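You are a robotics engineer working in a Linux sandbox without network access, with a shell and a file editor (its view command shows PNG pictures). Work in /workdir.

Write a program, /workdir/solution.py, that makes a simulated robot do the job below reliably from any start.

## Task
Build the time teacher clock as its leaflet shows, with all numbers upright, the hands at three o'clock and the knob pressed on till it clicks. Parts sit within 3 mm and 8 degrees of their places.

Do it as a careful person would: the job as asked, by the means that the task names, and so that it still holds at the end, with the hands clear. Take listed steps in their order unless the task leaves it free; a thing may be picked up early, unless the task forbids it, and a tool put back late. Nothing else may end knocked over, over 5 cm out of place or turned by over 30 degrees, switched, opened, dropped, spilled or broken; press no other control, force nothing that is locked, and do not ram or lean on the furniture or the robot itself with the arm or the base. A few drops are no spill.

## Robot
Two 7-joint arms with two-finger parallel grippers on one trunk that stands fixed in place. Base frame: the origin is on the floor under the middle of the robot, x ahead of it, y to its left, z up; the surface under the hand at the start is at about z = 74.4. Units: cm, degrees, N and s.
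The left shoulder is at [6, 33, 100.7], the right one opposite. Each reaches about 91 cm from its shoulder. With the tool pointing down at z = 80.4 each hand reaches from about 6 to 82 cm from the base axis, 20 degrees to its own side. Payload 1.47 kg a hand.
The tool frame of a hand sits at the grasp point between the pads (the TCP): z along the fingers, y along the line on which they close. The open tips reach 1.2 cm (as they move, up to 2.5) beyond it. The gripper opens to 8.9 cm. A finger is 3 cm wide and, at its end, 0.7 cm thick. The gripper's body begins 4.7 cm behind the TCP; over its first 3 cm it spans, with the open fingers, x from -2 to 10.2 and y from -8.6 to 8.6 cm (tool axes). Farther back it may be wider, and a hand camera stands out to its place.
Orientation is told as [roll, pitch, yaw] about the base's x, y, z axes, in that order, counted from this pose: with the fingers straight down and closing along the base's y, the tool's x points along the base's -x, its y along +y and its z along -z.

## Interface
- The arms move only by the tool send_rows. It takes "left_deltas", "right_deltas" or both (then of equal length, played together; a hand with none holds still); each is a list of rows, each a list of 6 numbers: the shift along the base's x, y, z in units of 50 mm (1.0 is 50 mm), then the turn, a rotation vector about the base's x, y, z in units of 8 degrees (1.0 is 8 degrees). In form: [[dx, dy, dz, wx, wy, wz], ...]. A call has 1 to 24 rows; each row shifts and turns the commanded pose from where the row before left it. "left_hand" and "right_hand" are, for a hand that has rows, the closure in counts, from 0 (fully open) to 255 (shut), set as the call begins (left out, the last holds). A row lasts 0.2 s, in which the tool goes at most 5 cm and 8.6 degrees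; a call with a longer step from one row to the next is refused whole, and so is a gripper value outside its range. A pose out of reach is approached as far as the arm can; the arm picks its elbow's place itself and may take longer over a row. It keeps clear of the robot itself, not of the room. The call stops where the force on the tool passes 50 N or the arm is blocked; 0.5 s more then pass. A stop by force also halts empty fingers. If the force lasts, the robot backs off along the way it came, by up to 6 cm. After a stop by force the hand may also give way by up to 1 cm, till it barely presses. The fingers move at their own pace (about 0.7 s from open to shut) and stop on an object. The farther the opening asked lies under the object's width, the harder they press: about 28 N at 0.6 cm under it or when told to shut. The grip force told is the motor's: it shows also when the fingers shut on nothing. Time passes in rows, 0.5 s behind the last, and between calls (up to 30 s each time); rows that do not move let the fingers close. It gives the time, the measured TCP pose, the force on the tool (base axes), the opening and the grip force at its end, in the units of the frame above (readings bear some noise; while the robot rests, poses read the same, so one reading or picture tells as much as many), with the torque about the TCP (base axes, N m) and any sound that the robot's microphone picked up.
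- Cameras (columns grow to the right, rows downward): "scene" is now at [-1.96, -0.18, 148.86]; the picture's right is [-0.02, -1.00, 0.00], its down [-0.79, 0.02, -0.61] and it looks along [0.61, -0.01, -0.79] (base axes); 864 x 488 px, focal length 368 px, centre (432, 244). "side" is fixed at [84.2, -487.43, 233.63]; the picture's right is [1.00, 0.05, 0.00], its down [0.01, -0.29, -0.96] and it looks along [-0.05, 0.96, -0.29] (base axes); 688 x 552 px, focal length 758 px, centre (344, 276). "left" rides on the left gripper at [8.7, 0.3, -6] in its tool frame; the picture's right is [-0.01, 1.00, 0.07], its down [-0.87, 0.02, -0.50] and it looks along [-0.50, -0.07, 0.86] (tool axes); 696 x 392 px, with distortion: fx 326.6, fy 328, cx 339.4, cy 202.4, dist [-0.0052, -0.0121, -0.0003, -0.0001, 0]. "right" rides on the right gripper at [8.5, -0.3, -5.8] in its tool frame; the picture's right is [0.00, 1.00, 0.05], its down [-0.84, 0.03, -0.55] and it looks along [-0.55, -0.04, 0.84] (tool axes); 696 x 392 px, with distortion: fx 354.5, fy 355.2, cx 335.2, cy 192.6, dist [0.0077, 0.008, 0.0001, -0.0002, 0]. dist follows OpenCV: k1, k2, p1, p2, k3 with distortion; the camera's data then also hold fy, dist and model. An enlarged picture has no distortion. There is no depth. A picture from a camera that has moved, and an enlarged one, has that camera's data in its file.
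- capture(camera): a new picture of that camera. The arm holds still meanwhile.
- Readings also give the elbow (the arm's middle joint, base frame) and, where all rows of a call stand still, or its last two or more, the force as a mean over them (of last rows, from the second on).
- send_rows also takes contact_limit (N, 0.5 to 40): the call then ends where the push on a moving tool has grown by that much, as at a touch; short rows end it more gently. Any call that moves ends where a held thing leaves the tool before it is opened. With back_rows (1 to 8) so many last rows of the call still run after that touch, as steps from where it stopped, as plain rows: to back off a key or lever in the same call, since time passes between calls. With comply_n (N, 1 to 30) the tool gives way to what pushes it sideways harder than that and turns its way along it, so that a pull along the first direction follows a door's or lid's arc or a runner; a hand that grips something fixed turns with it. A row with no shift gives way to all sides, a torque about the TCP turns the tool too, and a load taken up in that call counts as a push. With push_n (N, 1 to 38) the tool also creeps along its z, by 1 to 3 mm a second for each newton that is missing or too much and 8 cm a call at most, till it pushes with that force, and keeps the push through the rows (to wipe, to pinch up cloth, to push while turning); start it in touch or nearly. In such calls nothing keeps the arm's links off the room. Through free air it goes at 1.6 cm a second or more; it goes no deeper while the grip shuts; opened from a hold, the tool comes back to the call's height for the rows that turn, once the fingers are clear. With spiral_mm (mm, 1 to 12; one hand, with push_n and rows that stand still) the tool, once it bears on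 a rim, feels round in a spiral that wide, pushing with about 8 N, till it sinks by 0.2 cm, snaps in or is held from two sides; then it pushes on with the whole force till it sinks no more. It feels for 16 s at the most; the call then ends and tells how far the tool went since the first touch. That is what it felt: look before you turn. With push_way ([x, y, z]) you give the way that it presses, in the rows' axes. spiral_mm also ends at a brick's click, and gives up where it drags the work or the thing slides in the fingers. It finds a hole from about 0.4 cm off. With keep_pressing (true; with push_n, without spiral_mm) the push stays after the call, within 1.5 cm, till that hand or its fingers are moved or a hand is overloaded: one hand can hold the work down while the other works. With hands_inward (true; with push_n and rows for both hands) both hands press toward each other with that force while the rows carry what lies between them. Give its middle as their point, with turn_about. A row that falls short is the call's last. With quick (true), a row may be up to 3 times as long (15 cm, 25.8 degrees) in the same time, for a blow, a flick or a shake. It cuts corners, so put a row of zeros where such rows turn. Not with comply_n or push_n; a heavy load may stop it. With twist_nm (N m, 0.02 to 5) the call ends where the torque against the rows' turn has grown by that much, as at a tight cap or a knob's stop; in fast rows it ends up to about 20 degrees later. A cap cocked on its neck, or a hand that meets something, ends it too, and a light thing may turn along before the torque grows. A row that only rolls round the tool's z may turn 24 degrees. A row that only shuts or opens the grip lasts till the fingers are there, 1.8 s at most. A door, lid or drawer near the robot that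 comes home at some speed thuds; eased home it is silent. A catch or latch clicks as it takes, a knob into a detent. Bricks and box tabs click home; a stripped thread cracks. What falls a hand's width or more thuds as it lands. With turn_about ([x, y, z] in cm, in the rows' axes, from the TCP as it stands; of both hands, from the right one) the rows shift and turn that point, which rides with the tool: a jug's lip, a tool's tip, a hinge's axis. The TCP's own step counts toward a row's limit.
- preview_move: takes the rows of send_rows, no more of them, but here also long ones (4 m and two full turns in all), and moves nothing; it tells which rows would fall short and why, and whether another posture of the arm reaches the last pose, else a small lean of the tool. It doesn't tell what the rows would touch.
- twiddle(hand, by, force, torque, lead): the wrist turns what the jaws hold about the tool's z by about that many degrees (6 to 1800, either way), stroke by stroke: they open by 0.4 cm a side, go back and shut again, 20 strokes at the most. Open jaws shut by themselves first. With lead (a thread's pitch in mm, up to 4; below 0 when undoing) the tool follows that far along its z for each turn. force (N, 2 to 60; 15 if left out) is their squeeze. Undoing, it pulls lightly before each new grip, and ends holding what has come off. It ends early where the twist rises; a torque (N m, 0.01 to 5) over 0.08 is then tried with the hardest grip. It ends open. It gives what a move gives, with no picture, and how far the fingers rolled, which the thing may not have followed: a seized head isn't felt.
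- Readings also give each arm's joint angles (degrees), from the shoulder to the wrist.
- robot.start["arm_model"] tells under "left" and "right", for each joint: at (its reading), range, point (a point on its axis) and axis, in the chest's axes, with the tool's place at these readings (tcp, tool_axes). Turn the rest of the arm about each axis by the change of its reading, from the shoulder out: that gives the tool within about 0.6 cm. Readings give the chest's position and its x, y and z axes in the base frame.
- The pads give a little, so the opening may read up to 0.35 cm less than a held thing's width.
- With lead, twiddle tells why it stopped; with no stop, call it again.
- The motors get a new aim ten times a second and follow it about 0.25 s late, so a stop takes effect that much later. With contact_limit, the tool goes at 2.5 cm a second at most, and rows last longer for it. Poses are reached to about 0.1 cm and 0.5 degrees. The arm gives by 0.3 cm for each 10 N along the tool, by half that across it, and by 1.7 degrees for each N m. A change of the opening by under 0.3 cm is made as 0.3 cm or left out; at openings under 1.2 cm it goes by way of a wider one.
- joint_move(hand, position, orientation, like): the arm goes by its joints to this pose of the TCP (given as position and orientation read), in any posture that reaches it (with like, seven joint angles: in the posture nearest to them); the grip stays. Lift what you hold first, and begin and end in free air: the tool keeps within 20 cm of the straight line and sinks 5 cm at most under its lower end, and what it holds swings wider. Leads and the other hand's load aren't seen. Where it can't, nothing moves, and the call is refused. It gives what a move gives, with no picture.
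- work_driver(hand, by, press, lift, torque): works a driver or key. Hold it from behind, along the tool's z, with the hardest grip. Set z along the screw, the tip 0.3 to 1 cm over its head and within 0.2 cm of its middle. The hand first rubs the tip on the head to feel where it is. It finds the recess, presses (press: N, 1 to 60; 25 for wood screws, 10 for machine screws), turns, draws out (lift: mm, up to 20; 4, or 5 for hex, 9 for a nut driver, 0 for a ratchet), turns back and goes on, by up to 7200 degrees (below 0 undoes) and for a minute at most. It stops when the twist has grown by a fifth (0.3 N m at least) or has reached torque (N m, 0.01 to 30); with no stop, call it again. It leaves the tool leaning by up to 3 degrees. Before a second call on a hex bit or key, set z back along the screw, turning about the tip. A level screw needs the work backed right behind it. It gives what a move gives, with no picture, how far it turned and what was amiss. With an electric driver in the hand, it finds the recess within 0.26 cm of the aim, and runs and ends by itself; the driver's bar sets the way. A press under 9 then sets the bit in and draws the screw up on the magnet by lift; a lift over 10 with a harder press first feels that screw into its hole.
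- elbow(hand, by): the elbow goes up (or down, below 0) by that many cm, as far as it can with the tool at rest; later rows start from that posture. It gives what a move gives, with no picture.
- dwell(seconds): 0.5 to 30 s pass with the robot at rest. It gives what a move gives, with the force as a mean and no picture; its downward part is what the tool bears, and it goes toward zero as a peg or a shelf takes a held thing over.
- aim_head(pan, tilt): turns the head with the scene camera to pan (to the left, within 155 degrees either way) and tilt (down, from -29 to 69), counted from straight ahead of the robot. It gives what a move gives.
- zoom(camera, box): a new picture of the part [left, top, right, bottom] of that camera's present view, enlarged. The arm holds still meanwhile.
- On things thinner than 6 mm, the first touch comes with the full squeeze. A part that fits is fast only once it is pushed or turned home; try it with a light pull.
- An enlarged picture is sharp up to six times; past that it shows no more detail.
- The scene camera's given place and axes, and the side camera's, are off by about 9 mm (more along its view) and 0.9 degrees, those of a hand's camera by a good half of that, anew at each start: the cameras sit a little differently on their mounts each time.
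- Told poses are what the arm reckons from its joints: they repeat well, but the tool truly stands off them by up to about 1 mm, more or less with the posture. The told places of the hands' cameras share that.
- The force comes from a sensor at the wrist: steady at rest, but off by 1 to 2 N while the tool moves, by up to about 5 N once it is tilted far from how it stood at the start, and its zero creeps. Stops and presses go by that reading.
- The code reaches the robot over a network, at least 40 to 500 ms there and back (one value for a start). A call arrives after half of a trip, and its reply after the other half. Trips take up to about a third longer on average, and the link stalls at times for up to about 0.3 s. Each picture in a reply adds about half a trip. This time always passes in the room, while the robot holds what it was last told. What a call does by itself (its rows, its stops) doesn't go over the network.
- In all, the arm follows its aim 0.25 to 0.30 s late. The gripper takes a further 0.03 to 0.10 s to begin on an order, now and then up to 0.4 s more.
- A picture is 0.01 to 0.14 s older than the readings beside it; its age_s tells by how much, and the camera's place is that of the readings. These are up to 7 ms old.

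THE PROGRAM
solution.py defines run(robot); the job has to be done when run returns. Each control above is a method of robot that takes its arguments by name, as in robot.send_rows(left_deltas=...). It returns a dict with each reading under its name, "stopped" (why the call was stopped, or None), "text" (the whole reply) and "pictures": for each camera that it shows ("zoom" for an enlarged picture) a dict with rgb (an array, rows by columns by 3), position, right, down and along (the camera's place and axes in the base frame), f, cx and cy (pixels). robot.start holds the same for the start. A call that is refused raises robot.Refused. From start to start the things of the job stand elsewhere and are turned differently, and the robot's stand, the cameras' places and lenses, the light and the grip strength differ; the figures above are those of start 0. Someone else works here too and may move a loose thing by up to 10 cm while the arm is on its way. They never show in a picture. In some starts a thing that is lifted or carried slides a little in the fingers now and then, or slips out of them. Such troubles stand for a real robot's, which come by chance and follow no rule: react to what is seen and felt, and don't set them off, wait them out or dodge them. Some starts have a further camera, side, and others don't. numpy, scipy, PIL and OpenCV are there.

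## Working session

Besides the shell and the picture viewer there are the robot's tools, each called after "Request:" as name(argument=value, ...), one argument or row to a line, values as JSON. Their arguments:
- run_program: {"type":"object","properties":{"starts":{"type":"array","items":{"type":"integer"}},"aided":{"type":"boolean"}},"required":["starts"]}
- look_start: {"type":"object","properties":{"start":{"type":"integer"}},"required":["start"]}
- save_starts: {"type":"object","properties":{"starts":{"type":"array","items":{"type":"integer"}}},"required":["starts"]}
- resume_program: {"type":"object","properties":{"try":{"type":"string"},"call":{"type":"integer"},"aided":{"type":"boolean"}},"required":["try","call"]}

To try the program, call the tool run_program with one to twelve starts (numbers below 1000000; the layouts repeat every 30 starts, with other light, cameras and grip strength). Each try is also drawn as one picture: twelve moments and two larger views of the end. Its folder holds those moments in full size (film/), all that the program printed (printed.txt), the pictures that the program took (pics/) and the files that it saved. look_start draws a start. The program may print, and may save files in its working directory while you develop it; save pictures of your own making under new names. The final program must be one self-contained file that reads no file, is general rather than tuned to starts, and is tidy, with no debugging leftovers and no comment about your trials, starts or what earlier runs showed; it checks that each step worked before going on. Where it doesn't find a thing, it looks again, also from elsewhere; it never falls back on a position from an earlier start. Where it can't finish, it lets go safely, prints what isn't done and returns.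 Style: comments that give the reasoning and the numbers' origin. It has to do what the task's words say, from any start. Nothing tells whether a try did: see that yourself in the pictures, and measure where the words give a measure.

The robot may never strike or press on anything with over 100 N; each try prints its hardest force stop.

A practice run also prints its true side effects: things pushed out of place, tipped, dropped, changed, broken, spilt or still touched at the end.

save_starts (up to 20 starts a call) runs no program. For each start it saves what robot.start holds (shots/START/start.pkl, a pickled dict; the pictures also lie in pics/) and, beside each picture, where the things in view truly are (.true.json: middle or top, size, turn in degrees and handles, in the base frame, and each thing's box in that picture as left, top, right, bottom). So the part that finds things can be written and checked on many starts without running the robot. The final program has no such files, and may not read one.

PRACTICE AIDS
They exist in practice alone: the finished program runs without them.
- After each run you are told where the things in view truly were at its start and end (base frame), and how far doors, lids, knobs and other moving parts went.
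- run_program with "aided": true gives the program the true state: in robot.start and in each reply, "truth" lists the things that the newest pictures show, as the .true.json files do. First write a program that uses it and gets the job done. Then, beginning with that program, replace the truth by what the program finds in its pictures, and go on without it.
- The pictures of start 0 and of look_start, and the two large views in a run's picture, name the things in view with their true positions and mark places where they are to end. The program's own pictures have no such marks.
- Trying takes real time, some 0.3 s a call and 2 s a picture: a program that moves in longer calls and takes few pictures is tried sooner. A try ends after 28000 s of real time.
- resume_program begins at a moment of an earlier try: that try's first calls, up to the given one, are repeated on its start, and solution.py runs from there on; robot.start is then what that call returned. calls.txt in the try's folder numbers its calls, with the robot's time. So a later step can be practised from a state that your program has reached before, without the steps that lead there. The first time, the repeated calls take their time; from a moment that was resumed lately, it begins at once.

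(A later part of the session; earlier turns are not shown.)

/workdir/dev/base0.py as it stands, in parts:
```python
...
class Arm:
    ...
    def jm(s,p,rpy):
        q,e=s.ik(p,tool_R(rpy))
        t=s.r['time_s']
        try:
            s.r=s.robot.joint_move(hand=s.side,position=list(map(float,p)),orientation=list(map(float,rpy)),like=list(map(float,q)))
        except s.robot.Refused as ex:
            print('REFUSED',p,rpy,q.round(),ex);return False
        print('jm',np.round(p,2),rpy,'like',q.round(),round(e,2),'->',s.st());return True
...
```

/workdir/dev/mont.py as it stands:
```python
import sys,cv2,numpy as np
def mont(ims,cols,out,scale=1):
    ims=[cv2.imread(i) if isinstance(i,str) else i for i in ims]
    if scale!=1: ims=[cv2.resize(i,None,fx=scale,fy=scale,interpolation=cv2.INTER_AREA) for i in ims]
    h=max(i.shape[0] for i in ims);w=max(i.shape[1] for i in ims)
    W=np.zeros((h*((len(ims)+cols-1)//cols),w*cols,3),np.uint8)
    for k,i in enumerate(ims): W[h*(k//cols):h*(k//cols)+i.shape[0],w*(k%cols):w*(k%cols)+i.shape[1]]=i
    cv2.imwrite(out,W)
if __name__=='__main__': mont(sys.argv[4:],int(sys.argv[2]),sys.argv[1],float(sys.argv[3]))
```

View /workdir/pics/a.png

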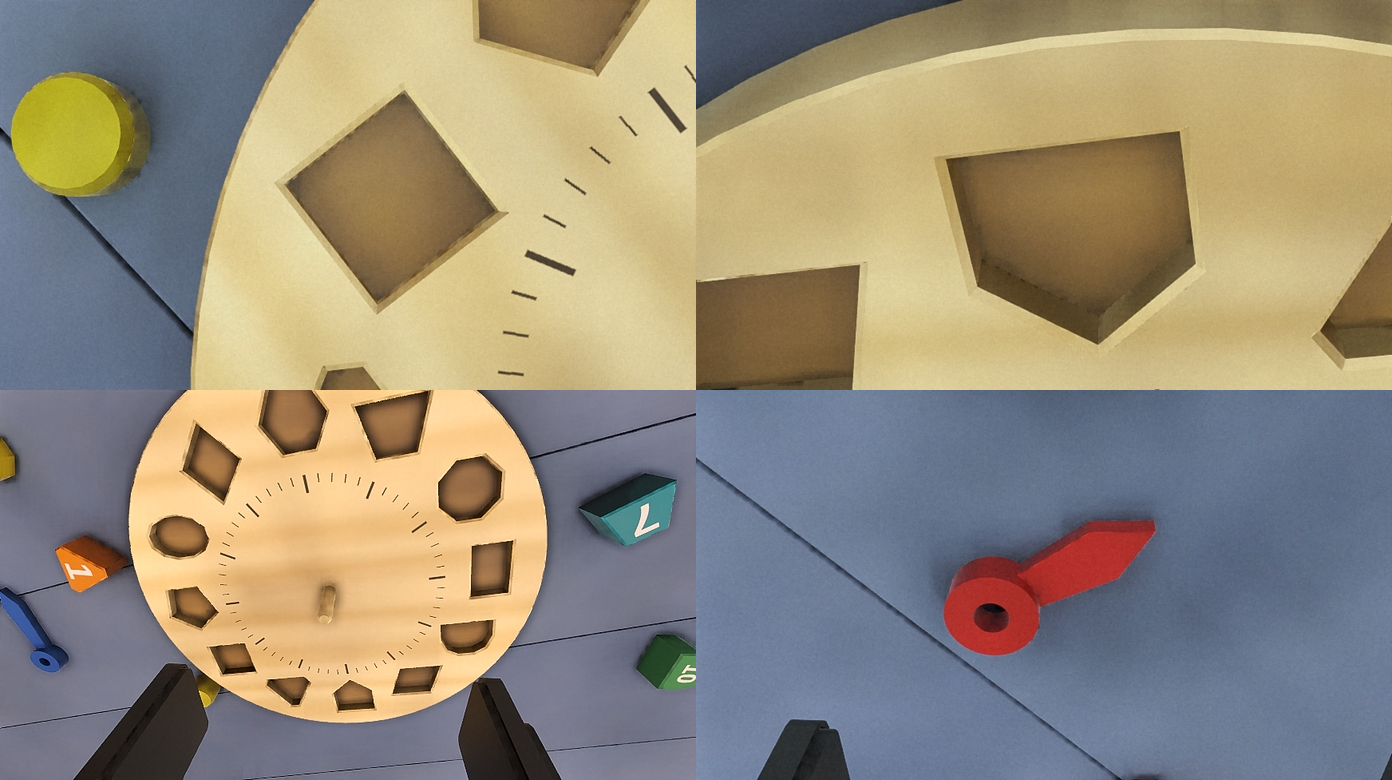

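```bash
cd /workdir; cat > dev/m0.py <<'E'
import pickle,sys,cv2,numpy as np
from scipy.spatial.transform import Rotation as Rot
from scipy.optimize import least_squares
from scipy import ndimage as ndi
from mont import mont
np.set_printoptions(suppress=True,linewidth=200,precision=3)
def pose(p=(0,0,0),yaw=0):
    T=np.eye(4);T[:3,:3]=Rot.from_euler('z',yaw,degrees=True).as_matrix();T[:3,3]=p;return T
def twist(x):
    T=np.eye(4);T[:3,:3]=Rot.from_rotvec(x[3:6],degrees=True).as_matrix();T[:3,3]=x[:3];return T
def ap(T,P): return P@T[:3,:3].T+T[:3,3]
class View:
    def __init__(s,pic):
        s.rgb=pic['rgb'];s.f=pic['f'];s.c=np.array([pic['cx'],pic['cy']])-0.5
        s.told=np.eye(4);s.told[:3,:3]=Rot.from_matrix(np.c_[pic['right'],pic['down'],pic['along']]).as_matrix();s.told[:3,3]=pic['position'];s.T=s.told
    def proj(s,P,T=None):
        T=s.T if T is None else T
        q=(P-T[:3,3])@T[:3,:3];return s.f*q[...,:2]/q[...,2:]+s.c
    def samp(s,P,img=None):
        uv=s.proj(P).astype(np.float32);return cv2.remap(s.rgb if img is None else img,uv[...,0],uv[...,1],cv2.INTER_LINEAR)
    def rect(s,T,half,res,img=None):
        a=np.arange(-half*res,half*res+.5)/res;X,Y=np.meshgrid(a,-a)
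        return s.samp(ap(T,np.dstack([X,Y,0*X])),img)
TR=pickle.load(open('/workdir/data/log0.pkl','rb'))[0]
L=pickle.load(open('/workdir/data/log0.pkl','rb'))[1]+pickle.load(open('/workdir/data/log1.pkl','rb'))[1]
V=[View(l[4]) for l in L]
E
cd dev; python3 - <<'E'
from m0 import *
F=pose([61.7,-8.5,76.4],80)
mont([V[i].rect(F,14,28)[...,::-1] for i in (0,19)],2,'../pics/a.png')
E
```

```text
(no output)
```

View /workdir/pics/a.png

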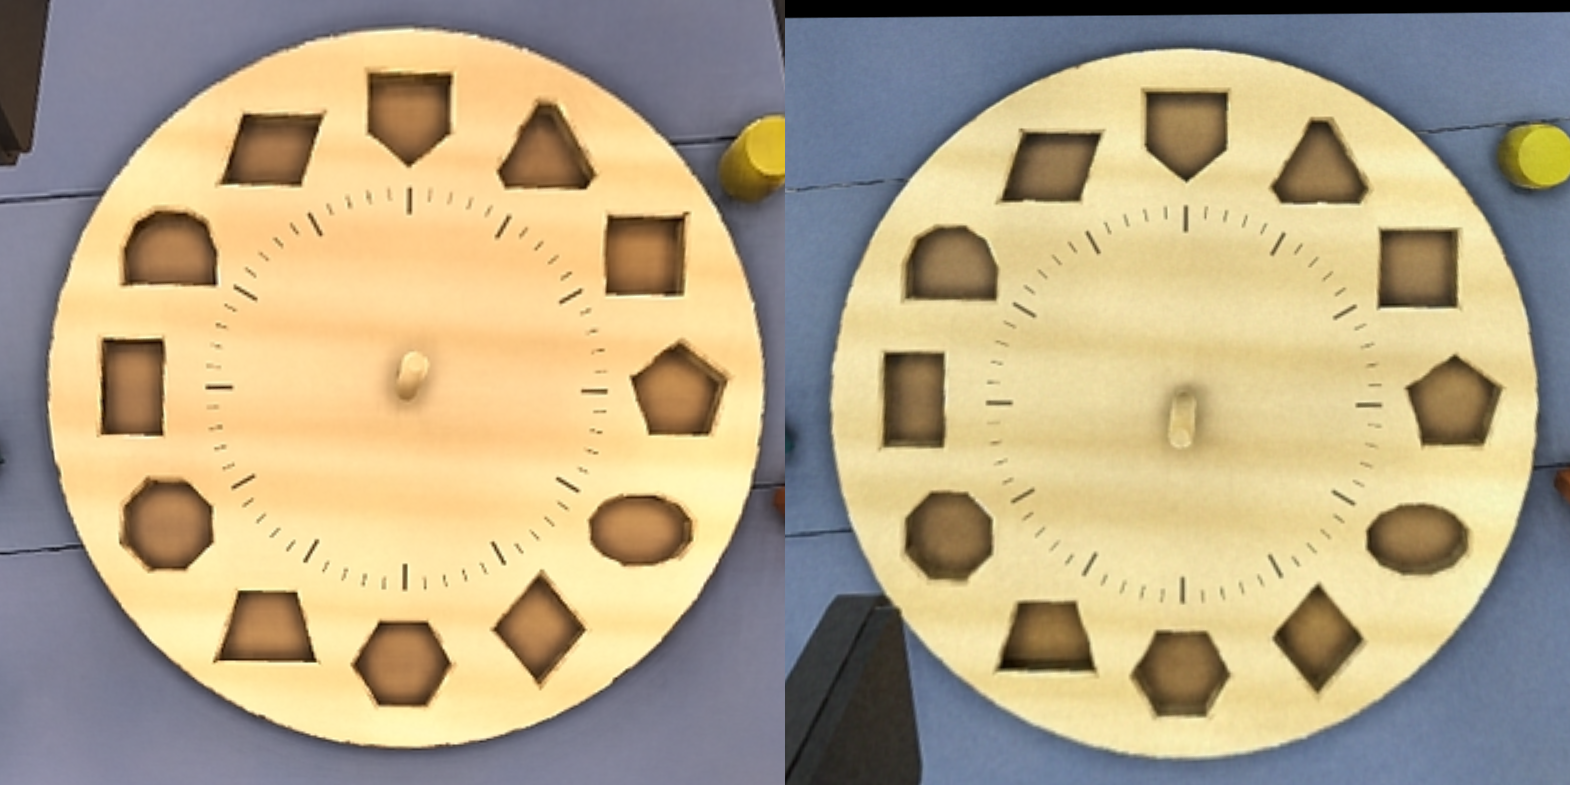

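```bash
cd /workdir/dev; cat > m1.py <<'E'
from m0 import *
def coarse(v,F):
    res=10;g=v.rect(F,15,res).astype(np.float32)[...,:2].sum(2)
    t=np.zeros((261,261),np.float32);cv2.circle(t,(130,130),128,1,-1)
    for h in range(12):
        a=np.radians(30*h);cv2.circle(t,(int(round(130+98*np.cos(a))),int(round(130+98*np.sin(a)))),15,0,-1)
    m=cv2.matchTemplate(g,t,cv2.TM_CCOEFF_NORMED);y,x=np.unravel_index(m.argmax(),m.shape)
    return F@pose([(x-20)/res,-(y-20)/res,0])
RO,LH,LM=7.2,0.95,0.48
def ticks(v,F,search=0.3):
    g=np.log(v.rgb.astype(np.float32).sum(2)+10);g=cv2.GaussianBlur(g,(0,0),0.6)
    st=0.025;out=[]
    for k in range(60):
        a=np.radians(6*k);u=np.array([np.cos(a),np.sin(a),0]);w=np.array([-u[1],u[0],0])
        ln,wd=(LH,0.16) if k%5==0 else (LM,0.06)
        c=u*(RO-ln/2);n=int(round(search/st));nr=int(round((ln/2+0.2)/st));nt=10
        r=np.arange(-nr-n,nr+n+1)*st;t=np.arange(-nt-n,nt+n+1)*st
        P=ap(F,c+r[None,:,None]*u+t[:,None,None]*w);uv=v.proj(P)
        if uv.min()<0 or (uv.max((0,1))>np.array(g.shape[::-1])-1).any():continue
        px=np.linalg.norm(P[0,0]-v.T[:3,3])/v.f
        tm=-np.outer(np.clip((wd/2-abs(t[n:-n]))/st+.5,0,1),np.clip((ln/2-abs(r[n:-n]))/st+.5,0,1)).astype(np.float32)
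        tm=cv2.GaussianBlur(tm,(0,0),max(.7,0.7*px/st))
        m=cv2.matchTemplate(v.samp(P,g),tm,cv2.TM_CCOEFF_NORMED);y,x=np.unravel_index(m.argmax(),m.shape)
        if m.max()<0.7 or min(x,y)==0 or max(x,y)==2*n:continue
        sub=lambda a,b,c:0.5*(a-c)/(a-2*b+c)
        q=c+u*(x-n+sub(*m[y,x-1:x+2]))*st+w*(y-n+sub(*m[y-1:y+2,x]))*st
        out.append((k,c,v.proj(ap(F,q)),m.max()))
    return out
if __name__=='__main__':
  F0=pose([61.7,-8.5,76.4],80);CAL={};FV={}
  for side in('left','right'):
    idx=[i for i,l in enumerate(L) if l[0]=='face' and l[1]==side];obs={}
    for i in idx:
        v=V[i];F=coarse(v,F0)
        for it in range(3):
            o=ticks(v,F);C=np.array([a[1] for a in o]);U=np.array([a[2] for a in o])
            r=least_squares(lambda x:(v.proj(ap(F@twist(x),C))-U).ravel(),np.zeros(6),loss='cauchy',f_scale=.5);F=F@twist(r.x)
        print(i,len(o),np.mean([a[3] for a in o]).round(2),r.fun.std().round(3),F[:3,3],Rot.from_matrix(F[:3,:3]).as_euler('xyz',degrees=True));obs[i]=(C,U,np.array([a[0]%5==0 for a in o]))
    def res(x):
        F=F0@pose(x[6:9],x[9])
        return np.concatenate([(V[i].proj(ap(F,C*(1+x[10]+x[11]*H)[:,None]),V[i].told@twist(x))-U).ravel() for i,(C,U,H) in obs.items()]+[[x[10]*W]])
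    for W in (0,1e5):
        r=least_squares(res,np.zeros(12),loss='cauchy');print(side,r.x,r.fun.std())
    CAL[side]=(twist(r.x),F0@pose(r.x[6:9],r.x[9]))
    for i,(C,U,H) in obs.items():
        v=V[i];v.T=v.told@CAL[side][0];F=CAL[side][1]
        r=least_squares(lambda x:(v.proj(ap(F@pose(x[:3],x[3]),C))-U).ravel(),np.zeros(4),loss='cauchy',f_scale=.5);print('  ',i,r.x,r.fun.std().round(2))
  pickle.dump(CAL,open('../data/cal0.pkl','wb'))
E
python3 m1.py
```

```text
0 60 0.96 0.157 [61.672 -7.967 76.369] [ 0.676  0.089 79.35 ]
1 60 0.96 0.174 [62.248 -8.218 76.398] [ 0.845 -0.376 79.459]
2 60 0.97 0.152 [62.282 -8.793 76.433] [ 0.07  -0.448 79.419]
3 60 0.97 0.156 [62.253 -8.848 76.431] [ 0.152 -0.613 79.46 ]
4 60 0.97 0.16 [61.887 -7.983 76.419] [ 0.727  0.09  79.452]
5 60 0.97 0.146 [61.151 -8.489 76.445] [-0.491  0.644 79.488]
left [ 0.63   0.111  0.176  0.599 -0.088 -0.591 -0.057 -0.044 -0.123 -0.101 -0.004 -0.003] 0.22399605436815337
left [ 0.635  0.091  0.103  0.573 -0.092 -0.587 -0.057 -0.045 -0.147 -0.105 -0.    -0.003] 0.22737355055478917
   0 [ 0.002  0.008 -0.064 -0.027] 0.16
   1 [ 0.008 -0.018 -0.041  0.024] 0.18
   2 [ 0.027 -0.004 -0.023  0.032] 0.16
   3 [-0.015  0.005 -0.007 -0.006] 0.16
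   4 [ 0.011  0.022 -0.008  0.005] 0.17
   5 [ 0.002 -0.007  0.011 -0.012] 0.16
19 60 0.97 0.142 [62.282 -8.375 75.99 ] [-0.507  0.168 79.536]
20 60 0.97 0.148 [62.251 -8.843 76.003] [-0.524  0.348 79.661]
21 60 0.97 0.138 [61.863 -9.089 76.022] [-0.175 -0.024 79.637]
22 60 0.97 0.15 [61.444 -8.817 76.004] [ 0.3   -0.388 79.573]
23 60 0.97 0.175 [61.45  -8.333 75.955] [ 0.304 -0.451 79.65 ]
24 60 0.97 0.151 [61.851 -8.12  75.997] [-0.048 -0.189 79.656]
25 60 0.97 0.151 [61.824 -8.079 76.182] [-0.34 -0.26 79.56]
26 60 0.97 0.163 [61.288 -8.757 76.131] [ 0.171 -0.304 79.521]
27 60 0.97 0.148 [62.023 -9.142 76.116] [-0.195  0.169 79.595]
right [-0.292 -0.024 -0.535  0.262 -0.056  0.272 -0.082 -0.165  0.263 -0.685 -0.007 -0.003] 0.30459700129831296
right [-0.293 -0.057 -0.655  0.223 -0.054  0.244 -0.083 -0.165  0.225 -0.656 -0.    -0.003] 0.31142106661635005
   19 [ 0.005 -0.024 -0.033 -0.048] 0.16
   20 [ 0.004  0.002 -0.019  0.011] 0.18
   21 [-0.012 -0.018 -0.046  0.012] 0.16
   22 [ 0.032  0.001 -0.034  0.022] 0.17
   23 [ 0.038  0.001 -0.066  0.036] 0.19
   24 [ 0.022  0.004 -0.048  0.042] 0.15
   25 [-0.03   0.005  0.052  0.004] 0.18
   26 [-0.034  0.011 -0.008 -0.023] 0.18
   27 [-0.022  0.023 -0.028 -0.061] 0.2
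```

```bash
cd /workdir/dev; sed -i 's/RO,LH,LM=7.2,0.95,0.48/RO,LH,LM=7.15,0.95,0.45/' m1.py; python3 m1.py | grep -E '^(left|right)'; cat > m2.py <<'E'
from m1 import *
CAL=pickle.load(open('../data/cal0.pkl','rb'))
for v,l in zip(V,L): v.T=v.told@CAL[l[1]][0]
def reg(n,a,b=None,ph=0):
    t=np.radians(ph+360/n*np.arange(n));return np.c_[a*np.cos(t),(b or a)*np.sin(t)]
NAMES='one two three four five six seven eight nine ten eleven twelve'.split()
def grid(im,half,res):
    im=np.ascontiguousarray(im[...,::-1])
    for k in np.arange(-2,2.1,.5):
        for j in np.arange(-2,2.1,.5):
            cv2.drawMarker(im,(int(round((half+k)*res)),int(round((half+j)*res))),(0,0,0) if k or j else (0,0,255),0,5)
    return im
if __name__=='__main__':
    ims=[]
    for h in range(1,13):
        v=V[27+h];F=CAL['right'][1]
        for it in range(2):
            o=ticks(v,F,0.15);C=np.array([a[1] for a in o]);U=np.array([a[2] for a in o])
            if len(o)<3:break
            r=least_squares(lambda x:np.r_[(v.proj(ap(F@pose(x[:3],x[3]),C))-U).ravel(),x*[1,1,5,10]],np.zeros(4),loss='cauchy',f_scale=.5);F=F@pose(r.x[:3],r.x[3])
        a=np.radians(90-30*h);print(h,len(o),F[:3,3]-CAL['right'][1][:3,3])
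        ims.append(grid(v.rect(F@pose([9.8*np.cos(a),9.8*np.sin(a),0]),2.4,80),2.4,80))
    mont(ims,4,'../pics/a.png')
E
python3 m2.py
```

```text
left [ 0.629  0.11   0.178  0.597 -0.086 -0.599 -0.057 -0.044 -0.123 -0.093  0.001 -0.   ] 0.2278509987399875
left [ 0.628  0.112  0.187  0.6   -0.086 -0.599 -0.057 -0.044 -0.12  -0.092  0.    -0.   ] 0.22794853411745022
right [-0.292 -0.026 -0.534  0.26  -0.057  0.272 -0.082 -0.165  0.262 -0.685 -0.002 -0.   ] 0.3051414822733339
right [-0.292 -0.033 -0.562  0.251 -0.056  0.266 -0.083 -0.165  0.253 -0.678 -0.    -0.   ] 0.3053689263103124
1 9 [-0.023 -0.012 -0.067]
2 7 [-0.005  0.023 -0.001]
3 4 [-0.006 -0.085 -0.015]
4 0 [0. 0. 0.]
5 6 [-0.012  0.034  0.028]
6 8 [ 0.05  -0.103  0.004]
7 9 [ 0.046 -0.033  0.015]
8 11 [ 0.049 -0.036 -0.026]
9 8 [ 0.081 -0.083 -0.007]
10 2 [0. 0. 0.]
11 5 [-0.005 -0.044 -0.003]
12 6 [ 0.008 -0.009  0.051]
```

View /workdir/pics/a.png

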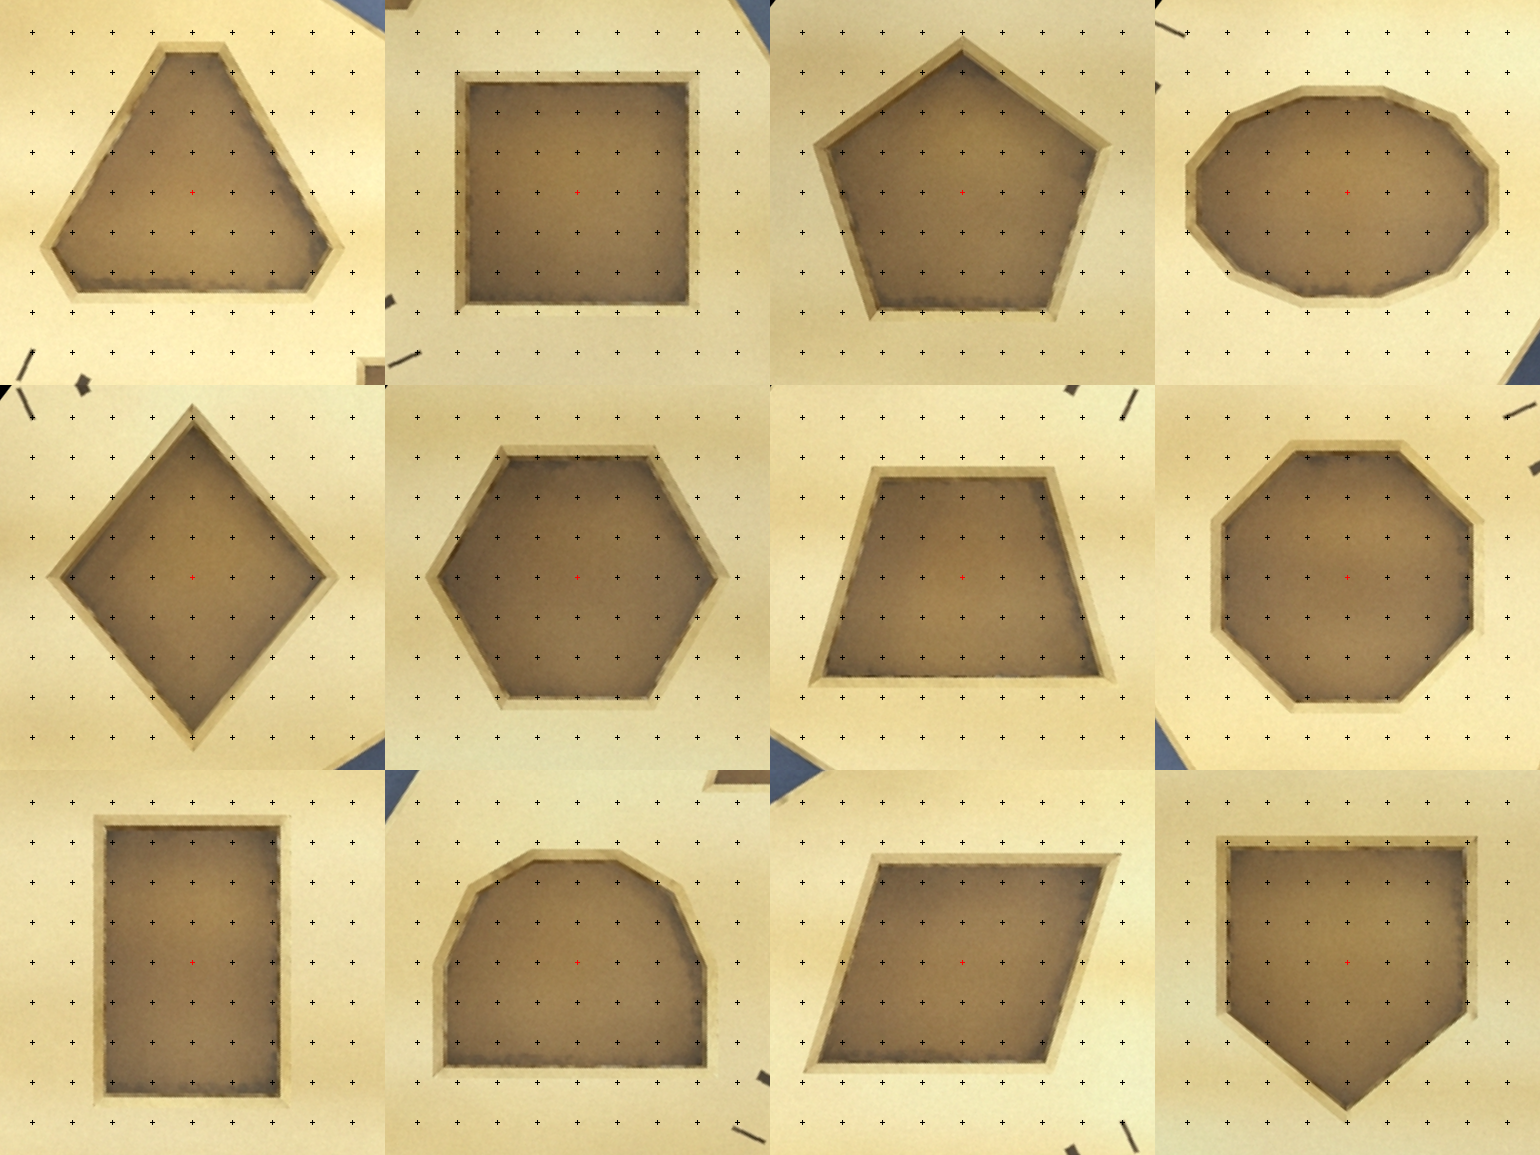

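```bash
cd /workdir
cat dev/base0.py > solution.py; cat >> solution.py <<'E'
def run(robot):
    arms={s:Arm(robot,s) for s in('left','right')}
    park={'left':([24,31,116],[0,0,10]),'right':([24,-31,116],[0,0,-10])}
    for s,A in arms.items():
        print(A.st());A.jm(*park[s])
    robot.aim_head(pan=0,tilt=50)
    p=robot.capture(camera='scene')['pictures']['scene']
    P=np.array([[26,-60,74.4],[26,60,74.4],[97,0,77]])-p['position']
    u=p['f']*(P@p['right'])/(P@p['along'])+432;v=p['f']*(P@p['down'])/(P@p['along'])+244
    for y in range(int(v.min()),int(v.max()),96):
        for x in range(int(u.min()),int(u.max()),171):
            robot.zoom(camera='scene',box=[x,y,x+173,y+98])
E
```

```text
(no output)
```

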